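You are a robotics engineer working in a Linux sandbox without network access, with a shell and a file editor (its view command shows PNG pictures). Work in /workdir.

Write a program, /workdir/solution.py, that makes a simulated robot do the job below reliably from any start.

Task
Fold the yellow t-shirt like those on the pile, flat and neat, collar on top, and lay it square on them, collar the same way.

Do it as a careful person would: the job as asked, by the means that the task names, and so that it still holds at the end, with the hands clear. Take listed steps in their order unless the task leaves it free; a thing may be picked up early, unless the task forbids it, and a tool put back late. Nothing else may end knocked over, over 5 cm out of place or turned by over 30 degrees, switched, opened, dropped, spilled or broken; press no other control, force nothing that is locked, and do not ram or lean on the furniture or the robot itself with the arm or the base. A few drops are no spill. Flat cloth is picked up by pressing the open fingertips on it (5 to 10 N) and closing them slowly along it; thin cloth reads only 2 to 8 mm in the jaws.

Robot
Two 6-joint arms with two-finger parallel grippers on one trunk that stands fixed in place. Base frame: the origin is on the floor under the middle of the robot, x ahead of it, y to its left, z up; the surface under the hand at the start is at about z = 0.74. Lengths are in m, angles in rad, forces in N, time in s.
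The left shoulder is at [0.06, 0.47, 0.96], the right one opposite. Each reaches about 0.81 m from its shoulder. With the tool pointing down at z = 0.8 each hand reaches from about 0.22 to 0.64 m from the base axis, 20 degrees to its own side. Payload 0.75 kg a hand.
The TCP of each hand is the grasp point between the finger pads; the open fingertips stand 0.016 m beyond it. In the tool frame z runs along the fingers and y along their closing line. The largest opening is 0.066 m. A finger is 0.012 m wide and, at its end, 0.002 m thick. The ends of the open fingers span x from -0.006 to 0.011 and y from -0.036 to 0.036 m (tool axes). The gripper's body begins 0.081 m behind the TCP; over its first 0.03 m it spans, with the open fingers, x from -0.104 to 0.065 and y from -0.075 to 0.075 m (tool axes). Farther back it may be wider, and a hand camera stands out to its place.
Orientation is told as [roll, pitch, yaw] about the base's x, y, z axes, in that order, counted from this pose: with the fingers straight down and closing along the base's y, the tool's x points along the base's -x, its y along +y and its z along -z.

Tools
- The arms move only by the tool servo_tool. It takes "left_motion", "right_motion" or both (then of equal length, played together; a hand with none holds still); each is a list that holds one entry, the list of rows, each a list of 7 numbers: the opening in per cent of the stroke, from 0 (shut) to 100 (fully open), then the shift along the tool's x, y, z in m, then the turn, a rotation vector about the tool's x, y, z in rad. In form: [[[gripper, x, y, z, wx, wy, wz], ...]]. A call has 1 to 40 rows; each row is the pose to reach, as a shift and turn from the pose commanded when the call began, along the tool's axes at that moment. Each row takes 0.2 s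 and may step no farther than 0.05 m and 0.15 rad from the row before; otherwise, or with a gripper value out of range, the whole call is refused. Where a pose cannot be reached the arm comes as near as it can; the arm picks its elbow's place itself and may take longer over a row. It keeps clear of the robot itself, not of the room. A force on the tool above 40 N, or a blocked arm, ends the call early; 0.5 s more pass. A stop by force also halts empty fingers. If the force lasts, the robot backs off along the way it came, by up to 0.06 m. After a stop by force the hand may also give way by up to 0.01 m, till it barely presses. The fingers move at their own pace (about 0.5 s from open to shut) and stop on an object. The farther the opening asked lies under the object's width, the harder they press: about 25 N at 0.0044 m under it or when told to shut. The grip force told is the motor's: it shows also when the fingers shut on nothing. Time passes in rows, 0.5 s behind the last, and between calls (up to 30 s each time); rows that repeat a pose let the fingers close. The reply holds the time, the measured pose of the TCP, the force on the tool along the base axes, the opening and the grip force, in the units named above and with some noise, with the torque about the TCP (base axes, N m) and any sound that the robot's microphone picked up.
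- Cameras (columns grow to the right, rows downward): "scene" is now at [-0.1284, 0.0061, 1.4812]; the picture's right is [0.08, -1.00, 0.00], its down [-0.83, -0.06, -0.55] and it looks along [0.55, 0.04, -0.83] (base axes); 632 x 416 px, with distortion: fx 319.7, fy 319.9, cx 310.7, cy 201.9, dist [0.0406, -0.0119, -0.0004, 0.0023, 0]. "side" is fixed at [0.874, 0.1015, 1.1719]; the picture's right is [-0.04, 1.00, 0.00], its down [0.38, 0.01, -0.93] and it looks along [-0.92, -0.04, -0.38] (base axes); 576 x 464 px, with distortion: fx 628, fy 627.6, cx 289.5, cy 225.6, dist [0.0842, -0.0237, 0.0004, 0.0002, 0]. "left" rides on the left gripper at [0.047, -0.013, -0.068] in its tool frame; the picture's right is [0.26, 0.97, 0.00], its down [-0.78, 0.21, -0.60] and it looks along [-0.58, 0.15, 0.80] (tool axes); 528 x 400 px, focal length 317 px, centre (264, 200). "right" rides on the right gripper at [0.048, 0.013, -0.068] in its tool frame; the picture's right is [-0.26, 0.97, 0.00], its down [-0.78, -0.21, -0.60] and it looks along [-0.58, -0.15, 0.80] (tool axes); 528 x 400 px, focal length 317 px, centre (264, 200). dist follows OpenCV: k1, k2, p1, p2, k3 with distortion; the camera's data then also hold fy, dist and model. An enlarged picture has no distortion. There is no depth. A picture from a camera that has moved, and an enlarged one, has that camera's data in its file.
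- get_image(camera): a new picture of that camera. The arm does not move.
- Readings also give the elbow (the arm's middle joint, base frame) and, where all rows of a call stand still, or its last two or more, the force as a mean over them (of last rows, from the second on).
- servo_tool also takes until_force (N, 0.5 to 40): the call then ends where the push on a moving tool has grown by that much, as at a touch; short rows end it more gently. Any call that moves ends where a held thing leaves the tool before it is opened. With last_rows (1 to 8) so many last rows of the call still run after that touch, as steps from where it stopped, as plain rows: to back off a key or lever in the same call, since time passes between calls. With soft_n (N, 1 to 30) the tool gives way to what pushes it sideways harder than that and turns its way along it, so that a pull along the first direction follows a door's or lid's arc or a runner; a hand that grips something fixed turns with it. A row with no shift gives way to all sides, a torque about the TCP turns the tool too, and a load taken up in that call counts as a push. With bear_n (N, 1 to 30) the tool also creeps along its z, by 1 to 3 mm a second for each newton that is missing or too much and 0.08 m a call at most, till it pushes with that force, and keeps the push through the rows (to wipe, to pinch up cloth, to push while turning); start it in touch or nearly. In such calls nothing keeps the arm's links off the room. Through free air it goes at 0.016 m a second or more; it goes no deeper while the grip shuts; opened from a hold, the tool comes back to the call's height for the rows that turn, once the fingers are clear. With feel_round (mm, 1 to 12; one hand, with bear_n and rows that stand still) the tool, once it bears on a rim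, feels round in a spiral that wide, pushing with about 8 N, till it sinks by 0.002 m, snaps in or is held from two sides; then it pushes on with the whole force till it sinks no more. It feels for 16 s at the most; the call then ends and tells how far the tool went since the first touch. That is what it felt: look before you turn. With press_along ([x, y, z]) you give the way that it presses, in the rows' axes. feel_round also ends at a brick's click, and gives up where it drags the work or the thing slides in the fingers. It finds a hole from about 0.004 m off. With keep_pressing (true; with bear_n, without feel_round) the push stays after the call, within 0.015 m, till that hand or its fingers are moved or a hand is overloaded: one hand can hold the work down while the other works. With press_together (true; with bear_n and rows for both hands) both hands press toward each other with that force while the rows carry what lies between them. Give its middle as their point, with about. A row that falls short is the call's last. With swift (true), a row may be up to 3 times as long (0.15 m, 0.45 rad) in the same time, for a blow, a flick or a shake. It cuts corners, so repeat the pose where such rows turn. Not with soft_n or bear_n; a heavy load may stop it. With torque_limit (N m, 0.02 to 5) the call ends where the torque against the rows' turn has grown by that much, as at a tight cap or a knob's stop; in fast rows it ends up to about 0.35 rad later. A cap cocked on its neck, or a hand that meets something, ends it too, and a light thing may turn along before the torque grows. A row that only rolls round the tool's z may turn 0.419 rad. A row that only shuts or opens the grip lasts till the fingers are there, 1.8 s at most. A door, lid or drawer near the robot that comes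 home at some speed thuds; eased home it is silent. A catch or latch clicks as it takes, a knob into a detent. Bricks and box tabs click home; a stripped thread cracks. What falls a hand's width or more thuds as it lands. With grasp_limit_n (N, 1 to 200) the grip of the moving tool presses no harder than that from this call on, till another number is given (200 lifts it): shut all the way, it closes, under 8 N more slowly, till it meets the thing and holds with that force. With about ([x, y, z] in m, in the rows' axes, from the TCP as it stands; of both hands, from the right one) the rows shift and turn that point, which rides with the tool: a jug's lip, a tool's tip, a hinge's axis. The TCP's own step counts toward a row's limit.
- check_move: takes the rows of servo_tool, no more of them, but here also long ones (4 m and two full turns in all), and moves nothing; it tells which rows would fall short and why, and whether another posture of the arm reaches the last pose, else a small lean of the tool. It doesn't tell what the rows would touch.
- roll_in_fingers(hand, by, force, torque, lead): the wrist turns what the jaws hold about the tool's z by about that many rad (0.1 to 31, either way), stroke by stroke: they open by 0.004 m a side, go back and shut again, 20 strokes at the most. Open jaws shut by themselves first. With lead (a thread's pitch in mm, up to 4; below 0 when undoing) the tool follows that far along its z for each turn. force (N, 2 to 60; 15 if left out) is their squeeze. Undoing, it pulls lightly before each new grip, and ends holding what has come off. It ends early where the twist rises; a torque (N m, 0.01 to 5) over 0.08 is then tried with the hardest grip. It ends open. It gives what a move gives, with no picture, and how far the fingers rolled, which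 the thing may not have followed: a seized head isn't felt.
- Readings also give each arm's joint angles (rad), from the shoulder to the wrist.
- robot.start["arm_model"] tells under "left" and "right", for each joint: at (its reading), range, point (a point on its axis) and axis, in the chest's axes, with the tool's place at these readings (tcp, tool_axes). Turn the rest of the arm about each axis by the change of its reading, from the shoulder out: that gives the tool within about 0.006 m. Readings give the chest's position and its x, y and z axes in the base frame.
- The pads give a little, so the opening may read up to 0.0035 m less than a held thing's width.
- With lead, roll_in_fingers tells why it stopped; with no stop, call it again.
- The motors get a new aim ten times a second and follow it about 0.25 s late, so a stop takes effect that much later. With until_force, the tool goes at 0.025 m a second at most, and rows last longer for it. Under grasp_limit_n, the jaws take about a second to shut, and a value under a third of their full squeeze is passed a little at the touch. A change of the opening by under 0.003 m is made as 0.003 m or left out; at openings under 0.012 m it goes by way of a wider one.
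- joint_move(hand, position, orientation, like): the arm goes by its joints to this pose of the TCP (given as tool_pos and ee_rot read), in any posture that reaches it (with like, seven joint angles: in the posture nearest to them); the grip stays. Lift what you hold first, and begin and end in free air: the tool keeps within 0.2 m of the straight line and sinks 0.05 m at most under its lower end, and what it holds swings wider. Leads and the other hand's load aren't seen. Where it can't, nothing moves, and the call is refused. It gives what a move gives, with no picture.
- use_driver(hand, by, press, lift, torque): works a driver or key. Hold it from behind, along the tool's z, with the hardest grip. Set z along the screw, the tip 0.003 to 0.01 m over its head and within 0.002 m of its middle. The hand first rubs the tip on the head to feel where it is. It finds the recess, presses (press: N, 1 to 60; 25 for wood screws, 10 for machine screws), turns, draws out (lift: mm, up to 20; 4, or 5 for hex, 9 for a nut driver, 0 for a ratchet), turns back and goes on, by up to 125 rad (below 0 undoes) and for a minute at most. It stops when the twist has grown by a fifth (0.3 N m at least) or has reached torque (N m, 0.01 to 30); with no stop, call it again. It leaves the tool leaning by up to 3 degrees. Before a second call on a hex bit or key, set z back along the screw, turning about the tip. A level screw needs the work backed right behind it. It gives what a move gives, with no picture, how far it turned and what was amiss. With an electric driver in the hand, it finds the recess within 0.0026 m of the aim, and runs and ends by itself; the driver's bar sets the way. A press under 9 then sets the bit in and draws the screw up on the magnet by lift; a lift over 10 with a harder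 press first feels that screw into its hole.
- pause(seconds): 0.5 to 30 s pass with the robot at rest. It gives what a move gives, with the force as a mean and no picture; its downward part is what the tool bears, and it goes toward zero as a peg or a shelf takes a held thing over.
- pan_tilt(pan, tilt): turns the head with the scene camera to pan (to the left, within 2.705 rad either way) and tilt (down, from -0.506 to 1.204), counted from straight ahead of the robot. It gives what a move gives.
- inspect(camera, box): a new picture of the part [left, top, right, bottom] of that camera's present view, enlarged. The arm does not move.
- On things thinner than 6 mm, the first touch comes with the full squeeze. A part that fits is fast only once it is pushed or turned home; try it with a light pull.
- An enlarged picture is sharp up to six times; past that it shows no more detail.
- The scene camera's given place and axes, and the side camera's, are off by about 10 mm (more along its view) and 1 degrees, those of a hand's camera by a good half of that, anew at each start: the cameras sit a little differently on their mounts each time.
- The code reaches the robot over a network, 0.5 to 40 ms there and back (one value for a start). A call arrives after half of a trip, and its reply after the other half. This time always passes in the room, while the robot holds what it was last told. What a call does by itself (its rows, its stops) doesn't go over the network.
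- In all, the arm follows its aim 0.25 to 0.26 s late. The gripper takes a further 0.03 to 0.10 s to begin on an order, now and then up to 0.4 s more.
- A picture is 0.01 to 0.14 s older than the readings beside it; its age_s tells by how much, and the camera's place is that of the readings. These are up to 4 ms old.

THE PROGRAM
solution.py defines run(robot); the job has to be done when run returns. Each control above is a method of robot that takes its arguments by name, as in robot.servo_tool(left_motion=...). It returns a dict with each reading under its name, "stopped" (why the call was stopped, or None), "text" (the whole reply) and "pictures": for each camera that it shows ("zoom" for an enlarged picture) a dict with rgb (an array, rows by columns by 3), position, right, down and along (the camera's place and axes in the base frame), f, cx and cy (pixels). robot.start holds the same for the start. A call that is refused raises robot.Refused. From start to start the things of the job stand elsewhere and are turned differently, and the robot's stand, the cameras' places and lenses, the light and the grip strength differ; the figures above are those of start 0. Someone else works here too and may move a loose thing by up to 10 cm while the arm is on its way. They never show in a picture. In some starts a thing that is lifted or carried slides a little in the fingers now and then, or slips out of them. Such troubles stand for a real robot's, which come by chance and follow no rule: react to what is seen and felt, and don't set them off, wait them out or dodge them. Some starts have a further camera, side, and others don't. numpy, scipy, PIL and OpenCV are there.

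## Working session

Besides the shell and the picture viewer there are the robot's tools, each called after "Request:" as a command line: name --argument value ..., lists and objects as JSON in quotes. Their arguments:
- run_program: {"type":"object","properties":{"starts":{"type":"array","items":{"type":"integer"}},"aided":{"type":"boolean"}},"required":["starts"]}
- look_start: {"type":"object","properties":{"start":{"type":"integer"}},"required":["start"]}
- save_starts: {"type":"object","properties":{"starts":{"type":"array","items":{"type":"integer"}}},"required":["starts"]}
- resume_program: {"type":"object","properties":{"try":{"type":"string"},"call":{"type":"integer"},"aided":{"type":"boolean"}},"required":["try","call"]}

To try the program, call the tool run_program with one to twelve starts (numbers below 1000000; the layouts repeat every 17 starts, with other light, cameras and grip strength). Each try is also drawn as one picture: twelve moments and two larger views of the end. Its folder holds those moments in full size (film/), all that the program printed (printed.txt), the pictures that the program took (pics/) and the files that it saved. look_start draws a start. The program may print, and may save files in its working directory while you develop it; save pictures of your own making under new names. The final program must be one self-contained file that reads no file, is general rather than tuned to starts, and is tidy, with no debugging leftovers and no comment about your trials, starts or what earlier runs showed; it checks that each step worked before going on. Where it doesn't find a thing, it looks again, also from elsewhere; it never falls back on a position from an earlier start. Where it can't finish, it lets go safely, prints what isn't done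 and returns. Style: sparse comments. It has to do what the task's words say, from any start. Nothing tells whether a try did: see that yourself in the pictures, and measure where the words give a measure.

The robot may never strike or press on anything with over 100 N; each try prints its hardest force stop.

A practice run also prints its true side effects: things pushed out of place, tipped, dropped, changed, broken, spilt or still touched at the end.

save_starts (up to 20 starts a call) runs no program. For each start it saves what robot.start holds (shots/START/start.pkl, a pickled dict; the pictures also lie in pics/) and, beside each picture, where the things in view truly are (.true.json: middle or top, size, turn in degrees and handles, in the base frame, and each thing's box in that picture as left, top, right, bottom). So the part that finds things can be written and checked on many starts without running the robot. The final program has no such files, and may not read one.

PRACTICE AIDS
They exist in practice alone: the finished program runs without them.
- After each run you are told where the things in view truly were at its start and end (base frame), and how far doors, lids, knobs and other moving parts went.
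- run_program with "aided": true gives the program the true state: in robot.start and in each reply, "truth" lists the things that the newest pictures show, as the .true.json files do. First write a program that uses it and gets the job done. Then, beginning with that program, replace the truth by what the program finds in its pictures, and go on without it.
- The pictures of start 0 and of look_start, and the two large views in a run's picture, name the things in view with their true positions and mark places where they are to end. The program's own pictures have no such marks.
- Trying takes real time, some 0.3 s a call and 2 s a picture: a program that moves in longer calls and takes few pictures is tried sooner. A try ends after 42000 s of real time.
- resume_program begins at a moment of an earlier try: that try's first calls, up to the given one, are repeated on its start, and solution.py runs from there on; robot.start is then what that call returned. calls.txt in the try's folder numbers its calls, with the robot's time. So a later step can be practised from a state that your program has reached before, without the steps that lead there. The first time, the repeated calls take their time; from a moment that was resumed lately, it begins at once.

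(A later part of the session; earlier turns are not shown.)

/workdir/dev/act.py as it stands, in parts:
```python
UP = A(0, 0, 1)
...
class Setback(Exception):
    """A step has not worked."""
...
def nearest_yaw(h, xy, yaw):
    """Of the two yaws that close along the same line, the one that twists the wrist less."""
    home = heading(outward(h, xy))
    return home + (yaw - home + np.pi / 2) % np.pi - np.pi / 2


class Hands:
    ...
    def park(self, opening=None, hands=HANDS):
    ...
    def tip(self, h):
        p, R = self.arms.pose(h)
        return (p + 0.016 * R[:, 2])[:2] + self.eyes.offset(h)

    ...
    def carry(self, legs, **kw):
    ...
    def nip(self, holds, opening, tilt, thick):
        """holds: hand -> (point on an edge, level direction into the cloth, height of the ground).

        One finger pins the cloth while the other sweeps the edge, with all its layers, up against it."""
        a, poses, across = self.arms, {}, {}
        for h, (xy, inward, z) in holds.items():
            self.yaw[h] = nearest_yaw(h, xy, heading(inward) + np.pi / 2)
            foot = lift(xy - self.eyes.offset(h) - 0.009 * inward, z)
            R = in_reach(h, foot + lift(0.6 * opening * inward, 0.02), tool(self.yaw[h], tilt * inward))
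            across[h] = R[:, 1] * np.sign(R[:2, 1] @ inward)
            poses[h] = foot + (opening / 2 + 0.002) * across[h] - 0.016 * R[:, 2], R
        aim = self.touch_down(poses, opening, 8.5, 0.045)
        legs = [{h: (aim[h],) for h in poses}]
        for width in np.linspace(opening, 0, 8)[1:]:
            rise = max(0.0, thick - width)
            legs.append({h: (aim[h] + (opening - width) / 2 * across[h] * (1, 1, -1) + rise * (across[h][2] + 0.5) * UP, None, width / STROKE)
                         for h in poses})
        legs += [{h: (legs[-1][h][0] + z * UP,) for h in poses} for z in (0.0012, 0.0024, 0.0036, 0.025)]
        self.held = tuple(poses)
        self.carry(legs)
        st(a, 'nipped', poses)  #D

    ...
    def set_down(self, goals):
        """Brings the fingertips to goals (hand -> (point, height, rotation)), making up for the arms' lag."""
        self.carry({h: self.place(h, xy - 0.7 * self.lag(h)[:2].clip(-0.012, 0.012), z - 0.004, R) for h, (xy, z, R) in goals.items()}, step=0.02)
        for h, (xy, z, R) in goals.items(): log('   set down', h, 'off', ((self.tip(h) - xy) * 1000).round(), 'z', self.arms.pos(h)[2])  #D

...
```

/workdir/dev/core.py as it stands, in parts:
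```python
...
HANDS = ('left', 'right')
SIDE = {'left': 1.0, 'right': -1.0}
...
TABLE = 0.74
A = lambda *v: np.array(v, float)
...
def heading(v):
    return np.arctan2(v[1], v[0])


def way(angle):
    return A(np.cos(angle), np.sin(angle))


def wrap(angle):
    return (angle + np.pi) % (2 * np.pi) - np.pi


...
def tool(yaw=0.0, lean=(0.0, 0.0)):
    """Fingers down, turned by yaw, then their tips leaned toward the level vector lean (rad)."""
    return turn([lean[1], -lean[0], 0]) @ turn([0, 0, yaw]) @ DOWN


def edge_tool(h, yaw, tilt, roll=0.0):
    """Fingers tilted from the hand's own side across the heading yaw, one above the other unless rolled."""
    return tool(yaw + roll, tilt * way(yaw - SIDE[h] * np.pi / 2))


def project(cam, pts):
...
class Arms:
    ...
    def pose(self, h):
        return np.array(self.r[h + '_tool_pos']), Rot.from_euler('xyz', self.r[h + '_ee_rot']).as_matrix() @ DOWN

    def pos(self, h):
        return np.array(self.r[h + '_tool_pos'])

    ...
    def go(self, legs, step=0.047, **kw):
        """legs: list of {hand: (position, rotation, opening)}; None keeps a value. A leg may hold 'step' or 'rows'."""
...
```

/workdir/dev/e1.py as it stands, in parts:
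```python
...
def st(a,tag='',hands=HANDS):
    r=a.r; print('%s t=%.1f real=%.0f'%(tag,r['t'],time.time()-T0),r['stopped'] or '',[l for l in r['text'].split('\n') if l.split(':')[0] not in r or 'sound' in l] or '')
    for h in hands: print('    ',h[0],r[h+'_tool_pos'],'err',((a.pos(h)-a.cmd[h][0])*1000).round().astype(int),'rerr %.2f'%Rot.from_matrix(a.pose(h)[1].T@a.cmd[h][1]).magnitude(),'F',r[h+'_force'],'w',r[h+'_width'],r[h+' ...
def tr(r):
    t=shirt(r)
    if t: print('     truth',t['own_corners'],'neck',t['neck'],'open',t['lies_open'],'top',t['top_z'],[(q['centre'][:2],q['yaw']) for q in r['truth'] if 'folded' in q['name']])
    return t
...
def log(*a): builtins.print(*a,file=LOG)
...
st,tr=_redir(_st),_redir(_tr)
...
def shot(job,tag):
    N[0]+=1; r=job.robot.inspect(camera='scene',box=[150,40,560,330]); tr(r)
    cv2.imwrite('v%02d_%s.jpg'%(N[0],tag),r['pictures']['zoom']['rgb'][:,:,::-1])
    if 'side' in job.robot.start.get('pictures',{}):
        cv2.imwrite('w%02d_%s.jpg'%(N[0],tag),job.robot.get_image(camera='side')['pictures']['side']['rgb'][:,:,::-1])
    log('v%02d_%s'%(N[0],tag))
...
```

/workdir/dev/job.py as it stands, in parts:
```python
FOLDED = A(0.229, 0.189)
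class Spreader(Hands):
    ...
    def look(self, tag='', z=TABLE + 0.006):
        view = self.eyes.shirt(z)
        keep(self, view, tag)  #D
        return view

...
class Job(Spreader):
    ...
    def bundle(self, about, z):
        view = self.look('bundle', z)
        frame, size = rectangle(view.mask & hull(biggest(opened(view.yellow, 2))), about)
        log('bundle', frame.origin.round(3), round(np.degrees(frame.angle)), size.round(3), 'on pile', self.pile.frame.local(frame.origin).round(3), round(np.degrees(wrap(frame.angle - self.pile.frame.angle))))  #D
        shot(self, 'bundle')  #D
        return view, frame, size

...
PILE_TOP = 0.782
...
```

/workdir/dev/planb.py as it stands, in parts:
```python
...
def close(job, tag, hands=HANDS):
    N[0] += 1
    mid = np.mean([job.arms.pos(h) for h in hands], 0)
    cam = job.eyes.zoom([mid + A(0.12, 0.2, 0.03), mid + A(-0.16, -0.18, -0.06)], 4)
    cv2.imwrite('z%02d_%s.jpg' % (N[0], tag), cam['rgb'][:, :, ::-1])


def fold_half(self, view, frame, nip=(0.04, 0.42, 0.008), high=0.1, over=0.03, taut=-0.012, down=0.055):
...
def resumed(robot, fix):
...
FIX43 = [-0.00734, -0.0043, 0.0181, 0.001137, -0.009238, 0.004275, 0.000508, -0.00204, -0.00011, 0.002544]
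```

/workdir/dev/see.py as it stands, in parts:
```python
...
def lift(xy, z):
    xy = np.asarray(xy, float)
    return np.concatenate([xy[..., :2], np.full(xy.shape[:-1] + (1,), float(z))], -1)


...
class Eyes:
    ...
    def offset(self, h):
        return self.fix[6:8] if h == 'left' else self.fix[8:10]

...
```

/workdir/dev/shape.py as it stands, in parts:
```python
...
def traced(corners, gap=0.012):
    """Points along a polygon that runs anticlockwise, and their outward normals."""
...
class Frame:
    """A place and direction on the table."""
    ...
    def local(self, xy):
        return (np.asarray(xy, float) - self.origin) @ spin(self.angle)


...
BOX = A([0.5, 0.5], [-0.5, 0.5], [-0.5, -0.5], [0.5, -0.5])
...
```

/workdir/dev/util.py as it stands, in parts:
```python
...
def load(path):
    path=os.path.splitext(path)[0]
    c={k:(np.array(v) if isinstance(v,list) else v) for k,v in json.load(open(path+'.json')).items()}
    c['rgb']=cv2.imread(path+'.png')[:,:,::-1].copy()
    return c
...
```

View /workdir/dev/s.png

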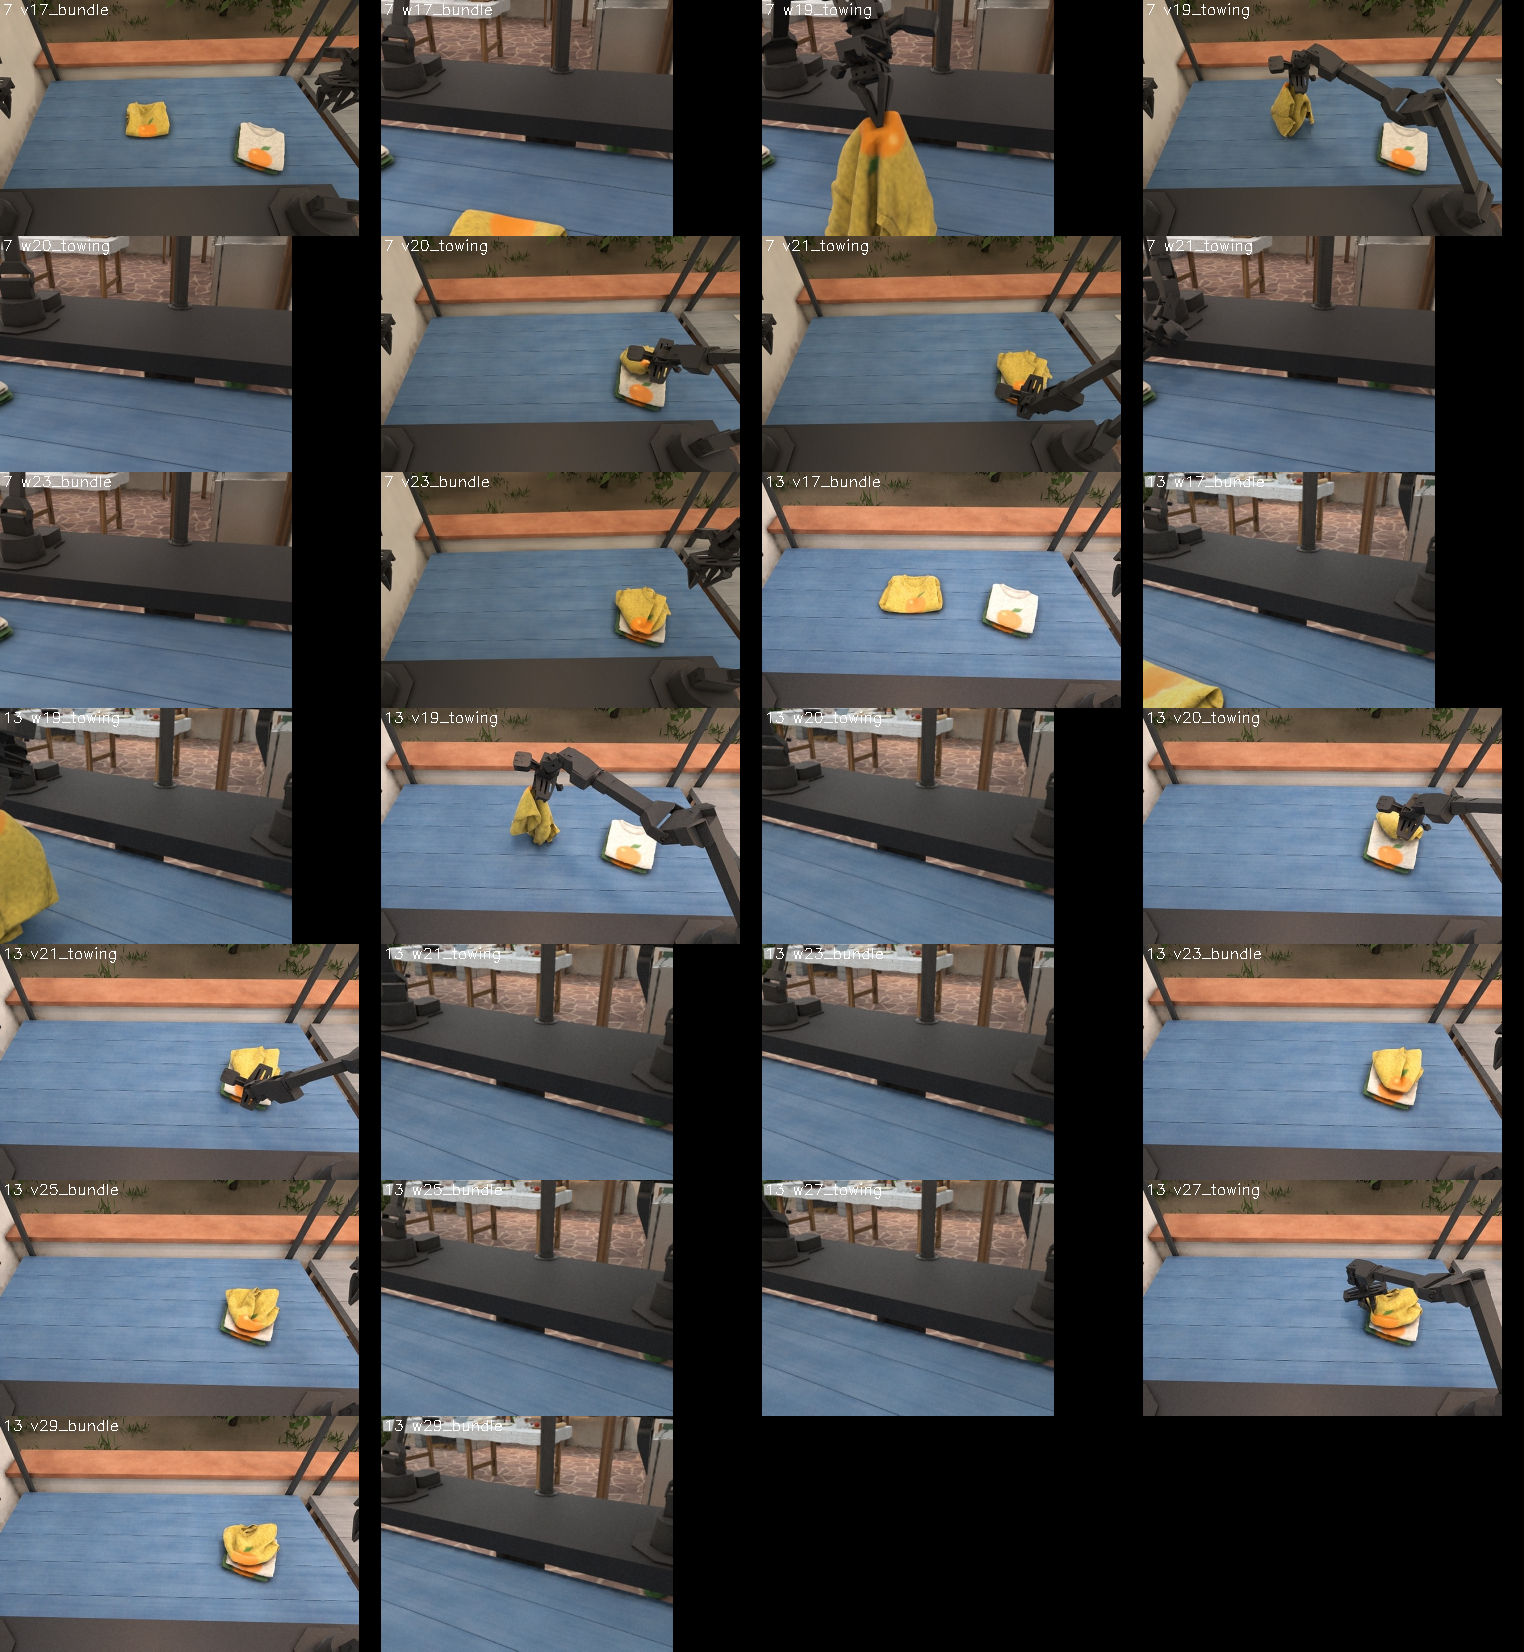

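```bash
cd /workdir/dev; cat ik.py fake.py util.py; cat /tmp/d2.py
```

```text
import numpy as np
def ik(h,p,R):
    """base yaw, upper-arm elevation, forearm elevation, forearm roll, wrist pitch, wrist roll"""
    w=p-0.2*R[:,2]-np.array([0.06,0.47*(1 if h=='left' else -1),0.96])
    az=np.arctan2(w[1],w[0]); r=np.hypot(w[0],w[1]); d=min(np.linalg.norm(w),0.6057); el=np.arctan2(w[2],r)
    a=np.arccos((0.3058**2+d*d-0.09)/(2*0.3058*d)); b=np.arccos((0.09+d*d-0.3058**2)/(0.6*d))
    up,fo=el+a,el-b
    e=np.array([np.cos(az),np.sin(az),0]); s=np.array([-np.sin(az),np.cos(az),0]); Z=np.array([0,0,1.])
    f=e*np.cos(fo)+Z*np.sin(fo); n=np.cross(s,f)
    z=R[:,2]; pitch=np.arccos(np.clip(z@f,-1,1)); roll=np.arctan2(z@s,z@n)
    ax=np.cross(f,z); ax/=np.linalg.norm(ax)+1e-12
    spin=np.arctan2(np.cross(ax,R[:,1])@z,ax@R[:,1])
    return np.array([az,up,fo,roll,pitch,spin])
"""Dry run of a program against a robot that only checks the rows' limits."""
import sys,pickle,json,numpy as np,importlib.util
from scipy.spatial.transform import Rotation as Rot
sys.path.insert(0,'/workdir/dev')
from ik import ik
DOWN=np.diag([-1.,1,-1])
from scipy.spatial import cKDTree
def blk(x,y,z): return np.stack(np.meshgrid(*[np.linspace(a,b,max(2,int((b-a)/0.012)+1)) for a,b in(x,y,z)]),-1).reshape(-1,3)
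PTS=np.vstack([blk((-0.104,0.065),(-0.03,0.03),(-0.13,-0.081)),blk((-0.04,0.02),(-0.075,0.075),(-0.11,-0.081)),blk((0.025,0.075),(-0.03,0.03),(-0.1,-0.055)),blk((-0.03,0.03),(-0.03,0.03),(-0.22,-0.13)),blk((-0.008,0.011),(-0.02,0.02),(-0.08,0.016))])
def gap(a,b):
    if np.linalg.norm(a[0]-b[0])>0.36: return 1
    return cKDTree(a[0]+PTS@a[1].T).query(b[0]+PTS@b[1].T)[0].min()
class Fake:
    class Refused(Exception): pass
    def __init__(s,k):
        s.start=pickle.load(open(f'/workdir/shots/{k}/start.pkl','rb'))
        s.start['truth']=json.load(open(f'/workdir/shots/{k}/pics/000_scene.true.json'))['things']
        s.j={}; s.r=dict(s.start); s.r['text']=''
    def servo_tool(s,**kw):
        track={}; r=s.r=dict(s.r); m=3 if kw.get('swift') else 1
        for h in('left','right'):
            if h+'_motion' in kw:
                rows=np.array(kw[h+'_motion'][0]); assert len(rows)<=40; json.dumps(kw)
                assert (rows[:,0]>=0).all() and (rows[:,0]<=100).all()
                z=np.vstack([np.zeros(7),rows])
                assert np.linalg.norm(np.diff(z[:,1:4],axis=0),axis=1).max()<=0.05*m
                Q=Rot.from_rotvec(z[:,4:]); assert (Q[:-1].inv()*Q[1:]).magnitude().max()<=0.15*m
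                if np.linalg.norm(np.diff(z[:,4:],axis=0),axis=1).max()>0.15*m: print('rotvec diff',np.linalg.norm(np.diff(z[:,4:],axis=0),axis=1).max())
                R=Rot.from_euler('xyz',r[h+'_ee_rot']).as_matrix()@DOWN
                for q in rows:
                    sl=s.mod.slack(h,r[h+'_tool_pos']+R@q[1:4],R@Rot.from_rotvec(q[4:]).as_matrix())
                    P=r[h+'_tool_pos']+R@q[1:4]; M=R@Rot.from_rotvec(q[4:]).as_matrix(); track.setdefault(h,[]).append((P,M)); j=ik(h,P,M); j0=s.j.get(h,j); s.j[h]=j
                    if j[4]<0.25 or j[4]>2.15 or abs(j[5])>2.95 or abs(j[3])>2.5 or np.abs(j-j0).max()>0.62: print('JOINT',h,P.round(3),j.round(2),np.abs(j-j0).max().round(2))
                    low=min((P+M@np.array([x,y,-0.075]))[2] for x in(-0.104,0.075) for y in(-0.075,0.075) if abs(x)<1) if 0 else min((P+M@np.array(c))[2] for c in([0.075,0.03,-0.06],[0.075,-0.03,-0.06],[-0.104,0.03,-0.081],[-0.104,-0.03,-0.081],[0.02,0.075,-0.081],[0.02,-0.075,-0.081],[-0.04,0.075,-0.081],[-0.04,-0.075,-0.081]))
                    if low<0.742: print('LOW',h,P.round(3),low.round(3))
                    if sl<-0.008: print('OUT OF REACH',h,(r[h+'_tool_pos']+R@q[1:4]).round(3),sl)
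                r[h+'_tool_pos']=(r[h+'_tool_pos']+R@rows[-1,1:4]).round(4).tolist()
                r[h+'_ee_rot']=Rot.from_matrix(R@Q[-1].as_matrix()@DOWN).as_euler('xyz').tolist()
                r[h+'_width']=max(0.005,rows[-1,0]*0.00066); n=len(rows)
        for i in range(n):
            g=gap(*[track[h][i] if h in track else (np.array(r[h+'_tool_pos']),Rot.from_euler('xyz',r[h+'_ee_rot']).as_matrix()@DOWN) for h in('left','right')])
            if g<0.035: print('HANDS CLOSE',round(g,3),[track[h][i][0].round(3) for h in track])
        for h in('left','right'): r[h+'_force']=[0,0,10]
        r['t']+=0.2*n+0.5
        return r
    def inspect(s,**kw):
        r=dict(s.r); r['pictures']={'zoom':s.start['pictures']['scene']}; return r
    def __getattr__(s,n): return lambda **kw:s.r
if __name__=='__main__':
    import os; os.makedirs('/tmp/fake',exist_ok=True); os.chdir('/tmp/fake')
    sp=importlib.util.spec_from_file_location('sol','/workdir/solution.py'); m=importlib.util.module_from_spec(sp); sp.loader.exec_module(m)
    for k in sys.argv[1:]:
        f=Fake(int(k)); f.mod=m; m.run(f)
import json,numpy as np,cv2,glob,sys,os
sys.path.insert(0,'/workdir/dev')
from core import *
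def load(path):
    path=os.path.splitext(path)[0]
    c={k:(np.array(v) if isinstance(v,list) else v) for k,v in json.load(open(path+'.json')).items()}
    c['rgb']=cv2.imread(path+'.png')[:,:,::-1].copy()
    return c
def top(c,x=(0.15,1.05),y=(-0.85,0.85),res=0.002,z=0.74,grid=0.1):
    X,Y=np.meshgrid(np.arange(x[1],x[0],-res),np.arange(y[1],y[0],-res),indexing='ij')
    uv=project(c,np.stack([X,Y,X*0+z],-1)).astype(np.float32)
    im=cv2.remap(c['rgb'],uv[...,0],uv[...,1],cv2.INTER_LINEAR)[:,:,::-1].copy()
    if grid:
        for gx in np.arange(-1,1.2,grid):
            r=int(round((x[1]-gx)/res)); cv2.putText(im,'%.2f'%gx,(0,r),0,.35,(255,255,255))
            for gy in np.arange(-1,1.2,grid):
                q=int(round((y[1]-gy)/res)); cv2.drawMarker(im,(q,r),(255,255,255),0,5)
                cv2.putText(im,'%.1f'%gy,(q,10),0,.35,(255,255,255))
    return im
def sheet(ims,cols,out,w=None):
    if w: ims=[cv2.resize(i,(w,int(i.shape[0]*w/i.shape[1])),interpolation=cv2.INTER_AREA) for i in ims]
    H=max(i.shape[0] for i in ims);W=max(i.shape[1] for i in ims)
    S=np.zeros((H*((len(ims)+cols-1)//cols),W*cols,3),np.uint8)
    for k,i in enumerate(ims): S[k//cols*H:k//cols*H+i.shape[0],k%cols*W:k%cols*W+i.shape[1]]=i
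    cv2.imwrite(out,S)
import sys; sys.path.insert(0,'/workdir/dev')
from dry import *
m.close=lambda *a:None
m.log=lambda *a: print('      ',*a) if a[0] in ('tow','collar','hem end') else None
for k in map(int,sys.argv[1:]):
    j=mk(k); print('=====',k)
    fr=m.Frame((0.265,0.002),np.pi); v=draw(fr(box(0.013,-0.41,0.088))); j.eyes.shirt=lambda z=0:v
    m.fold_half(j,v,fr); stage('half',j)
    x=m.staging(j.pile); print(x)
    v=draw(m.Frame((0.58,0),0)(m.BOX*m.FOLDED)); m.draw_near(j,*j.bundle(0,0.75),x); stage('near',j)
    v=draw(m.Frame((x,0),0)(m.BOX*m.FOLDED)); m.tow(j,*j.bundle(0,0.75),j.pile.frame,0.06); stage('tow',j)
```

```bash
cd /workdir/dev; cat > /tmp/edge.py <<'E'
from util import *
import pickle
exec(open('core.py').read()); exec(open('see.py').read())
s=pickle.load(open('/workdir/shots/0/start.pkl','rb'))
cam=s['pictures']['side']; im=cam['rgb'][:,:,::-1].copy(); im=cv2.resize(im,None,fx=2,fy=2)
for x,z,c in ((0.15,0.74,(0,0,255)),(0.17,0.74,(0,255,255)),(0.19,0.74,(0,255,0)),(0.17,0.78,(255,0,255)),(0.17,0.83,(255,255,255))):
    p=project(cam,[[x,y,z] for y in np.arange(-0.3,0.5,0.02)])*2
    for q in p: cv2.circle(im,tuple(int(v) for v in q),1,c,-1)
cv2.imwrite('s.png',im)
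print([t for t in s.get('truth',[])][:1]); print(open('/workdir/shots/0/pics/000_scene.true.json').read()[:2500])
E
cp /tmp/edge.py edge_.py; python3 edge_.py; rm edge_.py
```

```text
[]
{"time_s": 0.0, "things": [{"name": "yellow t-shirt", "centre": [0.356, 0.144, 0.768], "corners": [[0.345, 0.032, 0.751], [0.475, 0.1, 0.747], [0.356, 0.243, 0.778], [0.261, 0.218, 0.753]], "top_z": 0.813, "own_corners": [[0.292, 0.159, 0.742], [0.325, 0.073, 0.742], [0.356, 0.047, 0.741], [0.308, 0.224, 0.741]], "lies_open": 0.2, "neck": [0.456, 0.128, 0.742], "box": [230, 164, 314, 231]}, {"name": "folded white t-shirt", "centre": [0.507, -0.398, 0.771], "size": [0.189, 0.229, 0.021], "yaw": -103.0, "tilt": 0, "foot_top_z": [0.761, 0.782], "box": [436, 130, 507, 199]}, {"name": "folded green t-shirt", "centre": [0.505, -0.396, 0.75], "size": [0.189, 0.229, 0.021], "yaw": -106.0, "tilt": 0, "foot_top_z": [0.738, 0.762], "box": [431, 137, 497, 204]}]}
```

View /workdir/dev/s.png

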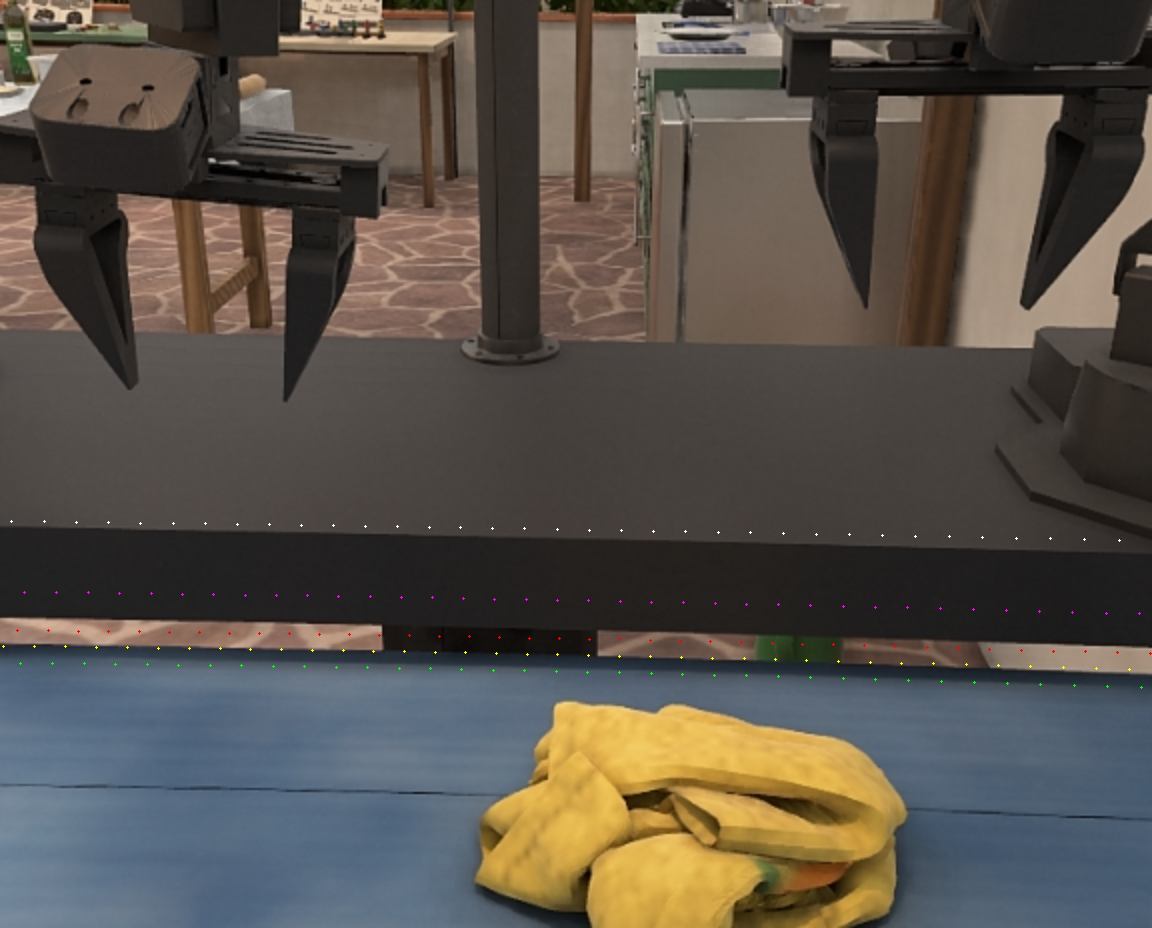

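```bash
cd /workdir/dev; cat dry.py; cat > push.py <<'E'


LEANS = 0.45, 0.58, 0.7, 0.32, 0.16, 0.0, -0.16
RUN_UP = 0.025


def as_complex(xy):
    return np.asarray(xy)[..., 0] + 1j * np.asarray(xy)[..., 1]


def as_xy(z):
    return np.stack([np.real(z), np.imag(z)], -1)


class Pushes:
    """Ways to slide the pile with two fingertips on one of its sides; places and directions are complex numbers."""

    def __init__(self, least_lean, keep_off=()):
        self.leans = np.array([lean for lean in LEANS if lean >= least_lean])
        self.keep_off = as_complex(np.reshape(keep_off, (-1, 2)))
        bends = np.arange(-4.0, 4.1, 1.0)
        side, length, first, last = (v.reshape(-1, 1) for v in np.meshgrid(range(4), np.arange(0.015, 0.56, 0.02), bends, bends))
        t = np.linspace(0, 1, 9)
        self.twist = np.exp(1j * length * (first * t + (last - first) * t * t / 2))
        self.normal, self.half = 1j ** side, FOLDED[side % 2] / 2
        lead = np.cumsum(np.c_[0 * length, self.twist[:, 1:] + self.twist[:, :-1]], 1) * length / 16
        self.shift = self.normal * (lead + 0.013 / self.half * (1 - self.twist))
        self.cost = (0.008 + 0.01 * length + 0.0005 * (first ** 2 + last ** 2) * np.sqrt(length))[:, 0]

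    def tracks(self, place, facing):
        """For each push from this pose: the pile's places and facings, the fingertips' places and the directions they push in."""
        places, facings = place + facing * self.shift, facing * self.twist
        normals = facings * self.normal
        tips = places - normals * (self.half + 0.004)
        return places, facings, np.c_[tips[:, 0] - RUN_UP * normals[:, 0], tips], np.c_[normals[:, 0], normals]

    def lean(self, h, tips, normals):
        """The best lean of the fingers at each of these places, or nan where there is none."""
        lean, tips, normals = self.leans, tips[..., None], normals[..., None]
        level = abs(tips - 0.216 * np.sin(lean) * normals - (0.06 + 0.47j * SIDE[h]))
        rear = tips.real - (0.097 * np.sin(lean) + 0.075 * np.cos(lean)) * normals.real - 0.06 * abs(normals.imag)
        fine = (level > 0.19) & (level < 0.586 - 0.03 * np.maximum(lean - 0.4, 0)) & (rear > 0.19)
        return np.where(fine.any(-1), lean[fine.argmax(-1)], np.nan)

    def costs(self, place, facing):
        places, facings, tips, normals = self.tracks(place, facing)
        corners = places[..., None] + facings[..., None] * as_complex(BOX * FOLDED)
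        room = np.minimum(corners.real - 0.19, 0.7 - abs(corners.imag)).min(-1)
        if len(self.keep_off):
            room = np.minimum(room, (abs(as_xy((self.keep_off - places[..., None]) / facings[..., None])) - FOLDED / 2).max(-1).min(-1) - 0.012)
        blocked = np.maximum(np.minimum(room[:, 0], 0) - room.min(1), 0)
        able = {h: np.isfinite(self.lean(h, tips, normals)).all(1) for h in HANDS}
        return self.cost + 3 * blocked + ~(able['left'] | able['right']), able['right']

    def first(self, frame, goal):
        """The first of the one or two pushes that best bring the pile to the goal: its hand, tips, normals and leans."""
        def key(place, facing):
            return np.stack([place.real, place.imag, 0.11 * np.angle(facing / way(goal.angle).dot((1, 1j)))], -1)
        place, facing = as_complex(frame.origin), np.exp(1j * frame.angle)
        places, facings, tips, normals = self.tracks(place, facing)
        cost, by_right = self.costs(place, facing)
        back = np.exp(1j * goal.angle) / self.twist[:, -1:]
        starts = as_complex(goal.origin) - back * self.shift[:, -1:]
        after = self.costs(starts, back)[0]
        usable = np.nonzero(after < 0.05)[0]
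        ends = key(places[:, -1], facings[:, -1])
        total = np.linalg.norm(ends - A(*goal.origin, 0), axis=1)
        if len(usable):
            gap, j = cKDTree(key(starts[usable, 0], back[usable, 0])).query(ends, 8 if len(usable) > 8 else [1])
            total = np.minimum(total, (gap + after[usable][j]).min(1))
        i = np.argmin(cost + total)
        if cost[i] > 1:
            raise Setback('no hand can push the pile')
        h = 'right' if by_right[i] else 'left'
        log('   push', h, 'side', np.angle(self.normal[i, 0], True), 'to', places[i, -1].round(3), np.angle(facings[i, -1], True).round(), 'cost', cost[i].round(3), total[i].round(3))  #D
        return h, as_xy(tips[i]), as_xy(normals[i]), self.lean(h, tips[i], normals[i])


def push(self, h, tips, normals, leans):
    a = self.arms
    turns = np.unwrap([heading(n) for n in normals])
    yaws = turns + nearest_yaw(h, tips[5], turns[5]) - turns[5]
    poses = []
    for xy, n, yaw, lean in zip(tips, normals, yaws, leans):
        R = tool(yaw, lean * n)
        p = lift(xy - self.eyes.offset(h), TABLE + 0.009) - 0.016 * R[:, 2]
        poses.append((p + 0.022 * np.linalg.norm(p[:2] - A(0.06, 0.47 * SIDE[h])) ** 2 * UP, R, 100))
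    p, R, _ = poses[0]
    self.carry([{h: (p + 0.13 * UP - 0.01 * lift(normals[0], 0), R, 100)}, {h: (p + 0.02 * UP,), 'step': 0.05}], step=0.1, swift=True)
    st(a, 'beside', (h,))  #D
    self.carry([{h: pose} for pose in poses[:2]] + [{h: pose} for pose in poses[2:][1::2 if np.linalg.norm(tips[-1] - tips[1]) > 0.06 else 3]], step=0.025)
    st(a, 'pushed', (h,))  #D
    log('   tips z', (a.pos(h) + 0.016 * a.pose(h)[1][:, 2])[2].round(4))  #D
    close(self, 'pushed', (h,))  #D
    p, R, _ = poses[-1]
    a.go([{h: (p - 0.016 * lift(normals[-1], 0) + 0.004 * UP,)}, {h: (p - 0.02 * lift(normals[-1], 0) + 0.1 * UP,)}])
    self.park(60, (h,))


def slide_pile(self, find, goal, pushes, near, square):
    for _ in range(8):
        frame = find()
        log('pile at', frame.origin.round(3), round(np.degrees(frame.angle)), 'goal', goal.origin.round(3), round(np.degrees(goal.angle)))  #D
        tr(self.robot.check_move(left_motion=[[[50,0,0,0,0,0,0]]]))  #D
        if np.linalg.norm(frame.origin - goal.origin) < near and abs(wrap(frame.angle - goal.angle)) < square:
            break
        h, tips, normals, leans = pushes.first(frame, goal)
        push(self, h, tips, normals, leans)
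        self.about = frame.angle + heading(normals[-1]) - heading(normals[0])
    return frame


def draw_onto(self, view, frame, size, goal):
    inward = {h: way(frame.angle - SIDE[h] * np.pi / 4) for h in HANDS}
    corners = {h: view.edge[np.argsort(view.edge @ inward[h])[:8]].mean(0) for h in HANDS}
    self.nip({h: (corners[h], inward[h], TABLE) for h in HANDS}, 0.048, 0.55, 0.012)
    close(self, 'corners')
    holds = {h: frame.local(corners[h] + 0.012 * inward[h]) for h in HANDS}
    log('holds', holds, [frame.local(self.tip(h)).round(3) for h in HANDS])

    def poses(t, z):
        f = Frame(frame.origin + t * (goal.origin - frame.origin), frame.angle + min(1, 1.5 * t) * wrap(goal.angle - frame.angle))
        return {h: (f(holds[h]), z, edge_tool(h, f.angle + SIDE[h] * np.pi / 4, 0.55)) for h in HANDS}
    for part in ((0.03, 0.02), (0.12, 0.05)), ((0.3, 0.05), (0.55, 0.045)), ((0.75, 0.04), (0.96, 0.035)):
        self.carry([{h: self.place(h, *pose) for h, pose in poses(t, PILE_TOP + z).items()} for t, z in part], step=0.025)
        st(self.arms, 'towing')
        close(self, 'towing')
    self.set_down(poses(1.0, PILE_TOP + 0.022))
    close(self, 'there')
    a, self.held = self.arms, ()
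    out = {h: lift(way(goal.angle + SIDE[h] * 0.6 * np.pi), 0) for h in HANDS}
    a.go([{**{h: (a.cmd[h][0] + 0.008 * UP, None, 45) for h in HANDS}, 'rows': 3},
          {**{h: (a.cmd[h][0] + 0.025 * out[h] + 0.025 * UP,) for h in HANDS}, 'rows': 2}, {h: (a.cmd[h][0] + 0.035 * out[h] + 0.08 * UP,) for h in HANDS}])
    self.park(60)


def stack(self, about):
    view, frame, size = self.bundle(about, TABLE + 0.017)
    home = self.eyes.pile(0.775).frame
    dock = Frame(frame(A(-(size[0] + FOLDED[0]) / 2 - 0.036, 0)), frame.angle)
    rim = frame(traced(BOX * size, 0.03)[0])
    pile = slide_pile(self, lambda: self.eyes.pile(0.775).frame, dock, Pushes(-1, rim[rim[:, 0] < frame.origin[0]]), 0.022, 0.14)
    self.pile = self.eyes.pile(0.775)
    draw_onto(self, *self.bundle(frame.angle, TABLE + 0.017), pile)
    self.about = pile.angle
    slide_pile(self, lambda: self.bundle(self.about, PILE_TOP + 0.016)[1], home, Pushes(0.3), 0.022, 0.2)
E
python3 - <<'E'
s=open('/workdir/dev/act.py').read()
s=s.replace("self.yaw[h] = nearest_yaw(h, xy, heading(inward) + np.pi / 2)\n            foot","self.yaw[h] = wrap(heading(inward) + SIDE[h] * np.pi / 2)\n            foot")
open('/workdir/dev/act.py','w').write(s)
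E
cat > r1.py <<'E'


def run(robot):
    job = resumed(robot, FIX43)
    frame = Frame((0.265, 0.002), np.radians(-178.8))
    try:
        fold_half(job, job.look('sides'), frame)
        stack(job, 0.0)
    except Setback as why:
        log('FAILED', why)
        shot(job, 'failed')
E
./mk.sh core.py e1.py see.py shape.py act.py job.py planb.py push.py r1.py
```

```text
"""Dry run of the stages on drawn views."""
import sys,os; sys.path.insert(0,'/workdir/dev')
from fake import *
import cv2
os.makedirs('/tmp/fake',exist_ok=True); os.chdir('/tmp/fake')
sp=importlib.util.spec_from_file_location('sol','/workdir/solution.py'); m=importlib.util.module_from_spec(sp); sp.loader.exec_module(m)
A=m.A
m.shot=lambda *a:None; m.hand_shot=m.shot; m.keep=lambda *a:None; m.st=lambda *a:None
def draw(poly):
    im=np.zeros((m.ROWS,m.COLS,3),np.uint8); im[:]=(80,110,150); cv2.fillPoly(im,[np.round(m.to_px(poly)).astype(np.int32)],(220,180,60))
    return m.View(im.astype(np.float32),np.ones(im.shape[:2],bool))
def mk(k,variant=0):
    f=Fake(k); f.mod=m; m.VARIANT=variant
    j=m.Job.__new__(m.Job); m.Hands.__init__(j,f); j.eyes.left_edge=0.6; j.inset=0.016
    T=[t for t in json.load(open(f'/workdir/shots/{k}/pics/000_scene.true.json'))['things'] if 'white' in t['name']][0]
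    p=m.Pile.__new__(m.Pile); p.found=True; p.z=0.78; p.frame=m.Frame(T['centre'][:2],np.radians(T['yaw']+90)); p.size=A(0.22,0.18); p.corners=p.frame(m.BOX*p.size)
    j.pile=p; j.eyes.pile=lambda z:p
    return j
def stage(n,j): print('--',n,round(j.robot.r['t'],1))
def box(a,b,w=0.095): return A([a,w],[b,w],[b,-w],[a,-w])
if __name__=='__main__':
  m.log=lambda *a: print('      ',*a) if a[0] in ('tow','miss','bundle','half','hem end') else None
  for arg in sys.argv[1:]:
    k,var=map(int,arg.split(':'))
    j=mk(k,var); near,far=j.lane(); print('=====',k,var,'lane',near,far)
    v=draw(A([0.3,0.0],[0.5,0.0],[0.5,0.2],[0.3,0.2])); j.eyes.shirt=lambda z=0:v
    if arg==sys.argv[1]:
      stage('draw',j); j.draw_out(v,j.loose_tip(v,[])); j.pinch({'right':(A(0.33,0.04),-2.0)},v.centre); stage('lay',j); j.lay_out(0.33); print(j.next_corners(v),j.loose_tip(v,['ends']),j.loose_tip(v,['drawn']*2))
      stage('sleeves',j); j.pinch({'right':(A(0.53,-0.06),-0.8),'left':(A(0.27,0.3),1.9)},v.centre); j.lay_out(0.42)
    fr=m.Frame((0.11,0.05),np.pi); v=draw(fr(m.SHAPE)); hands=j.hem_corners(v)
    j.front_faces_me=lambda:arg==sys.argv[1]
    v1=draw(m.Frame((0.39,-0.02),1.75)(m.SHAPE+A(0.4,0))); j.eyes.shirt=lambda z=0:v1
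    stage('hem',j); j.lay_by_hem(v,hands)
    fr=m.Frame(far-0.405*m.unit(far-near),m.heading(near-far)); v=draw(fr(m.SHAPE*(1,1))); print(j.lies_flat(v).origin)
    strip=draw(fr(box(0.0,-0.415))); one=draw(fr(np.c_[m.SHAPE[:,0],m.SHAPE[:,1].clip(-0.095,0.2)])); vs=[draw(fr(m.SHAPE.clip(-1,0.2))),one,one,strip,strip]; j.eyes.shirt=lambda z=0:vs.pop(0)
    stage('sides',j); v,fr=j.fold_sides(fr)
    vs=[draw(fr(box(-0.05,-0.4)))]+[draw(fr(box(-0.2,-0.42)))]*12; stage('half',j); j.fold_half(v,fr)
    cur=[m.Frame(fr(A(-0.31,0)),fr.angle+np.pi)]; j.eyes.shirt=lambda z=0:draw(cur[0](m.BOX*m.FOLDED))
    un=j.unclasp
    def un2(*a): un(*a); cur[0]=m.Frame(j.pile.frame(A(*np.random.randn(2))*0.02),j.pile.frame.angle+0.15*np.random.randn())
    j.unclasp=un2
    stage('stack',j); j.stack(cur[0].angle); stage('end',j)
built
```

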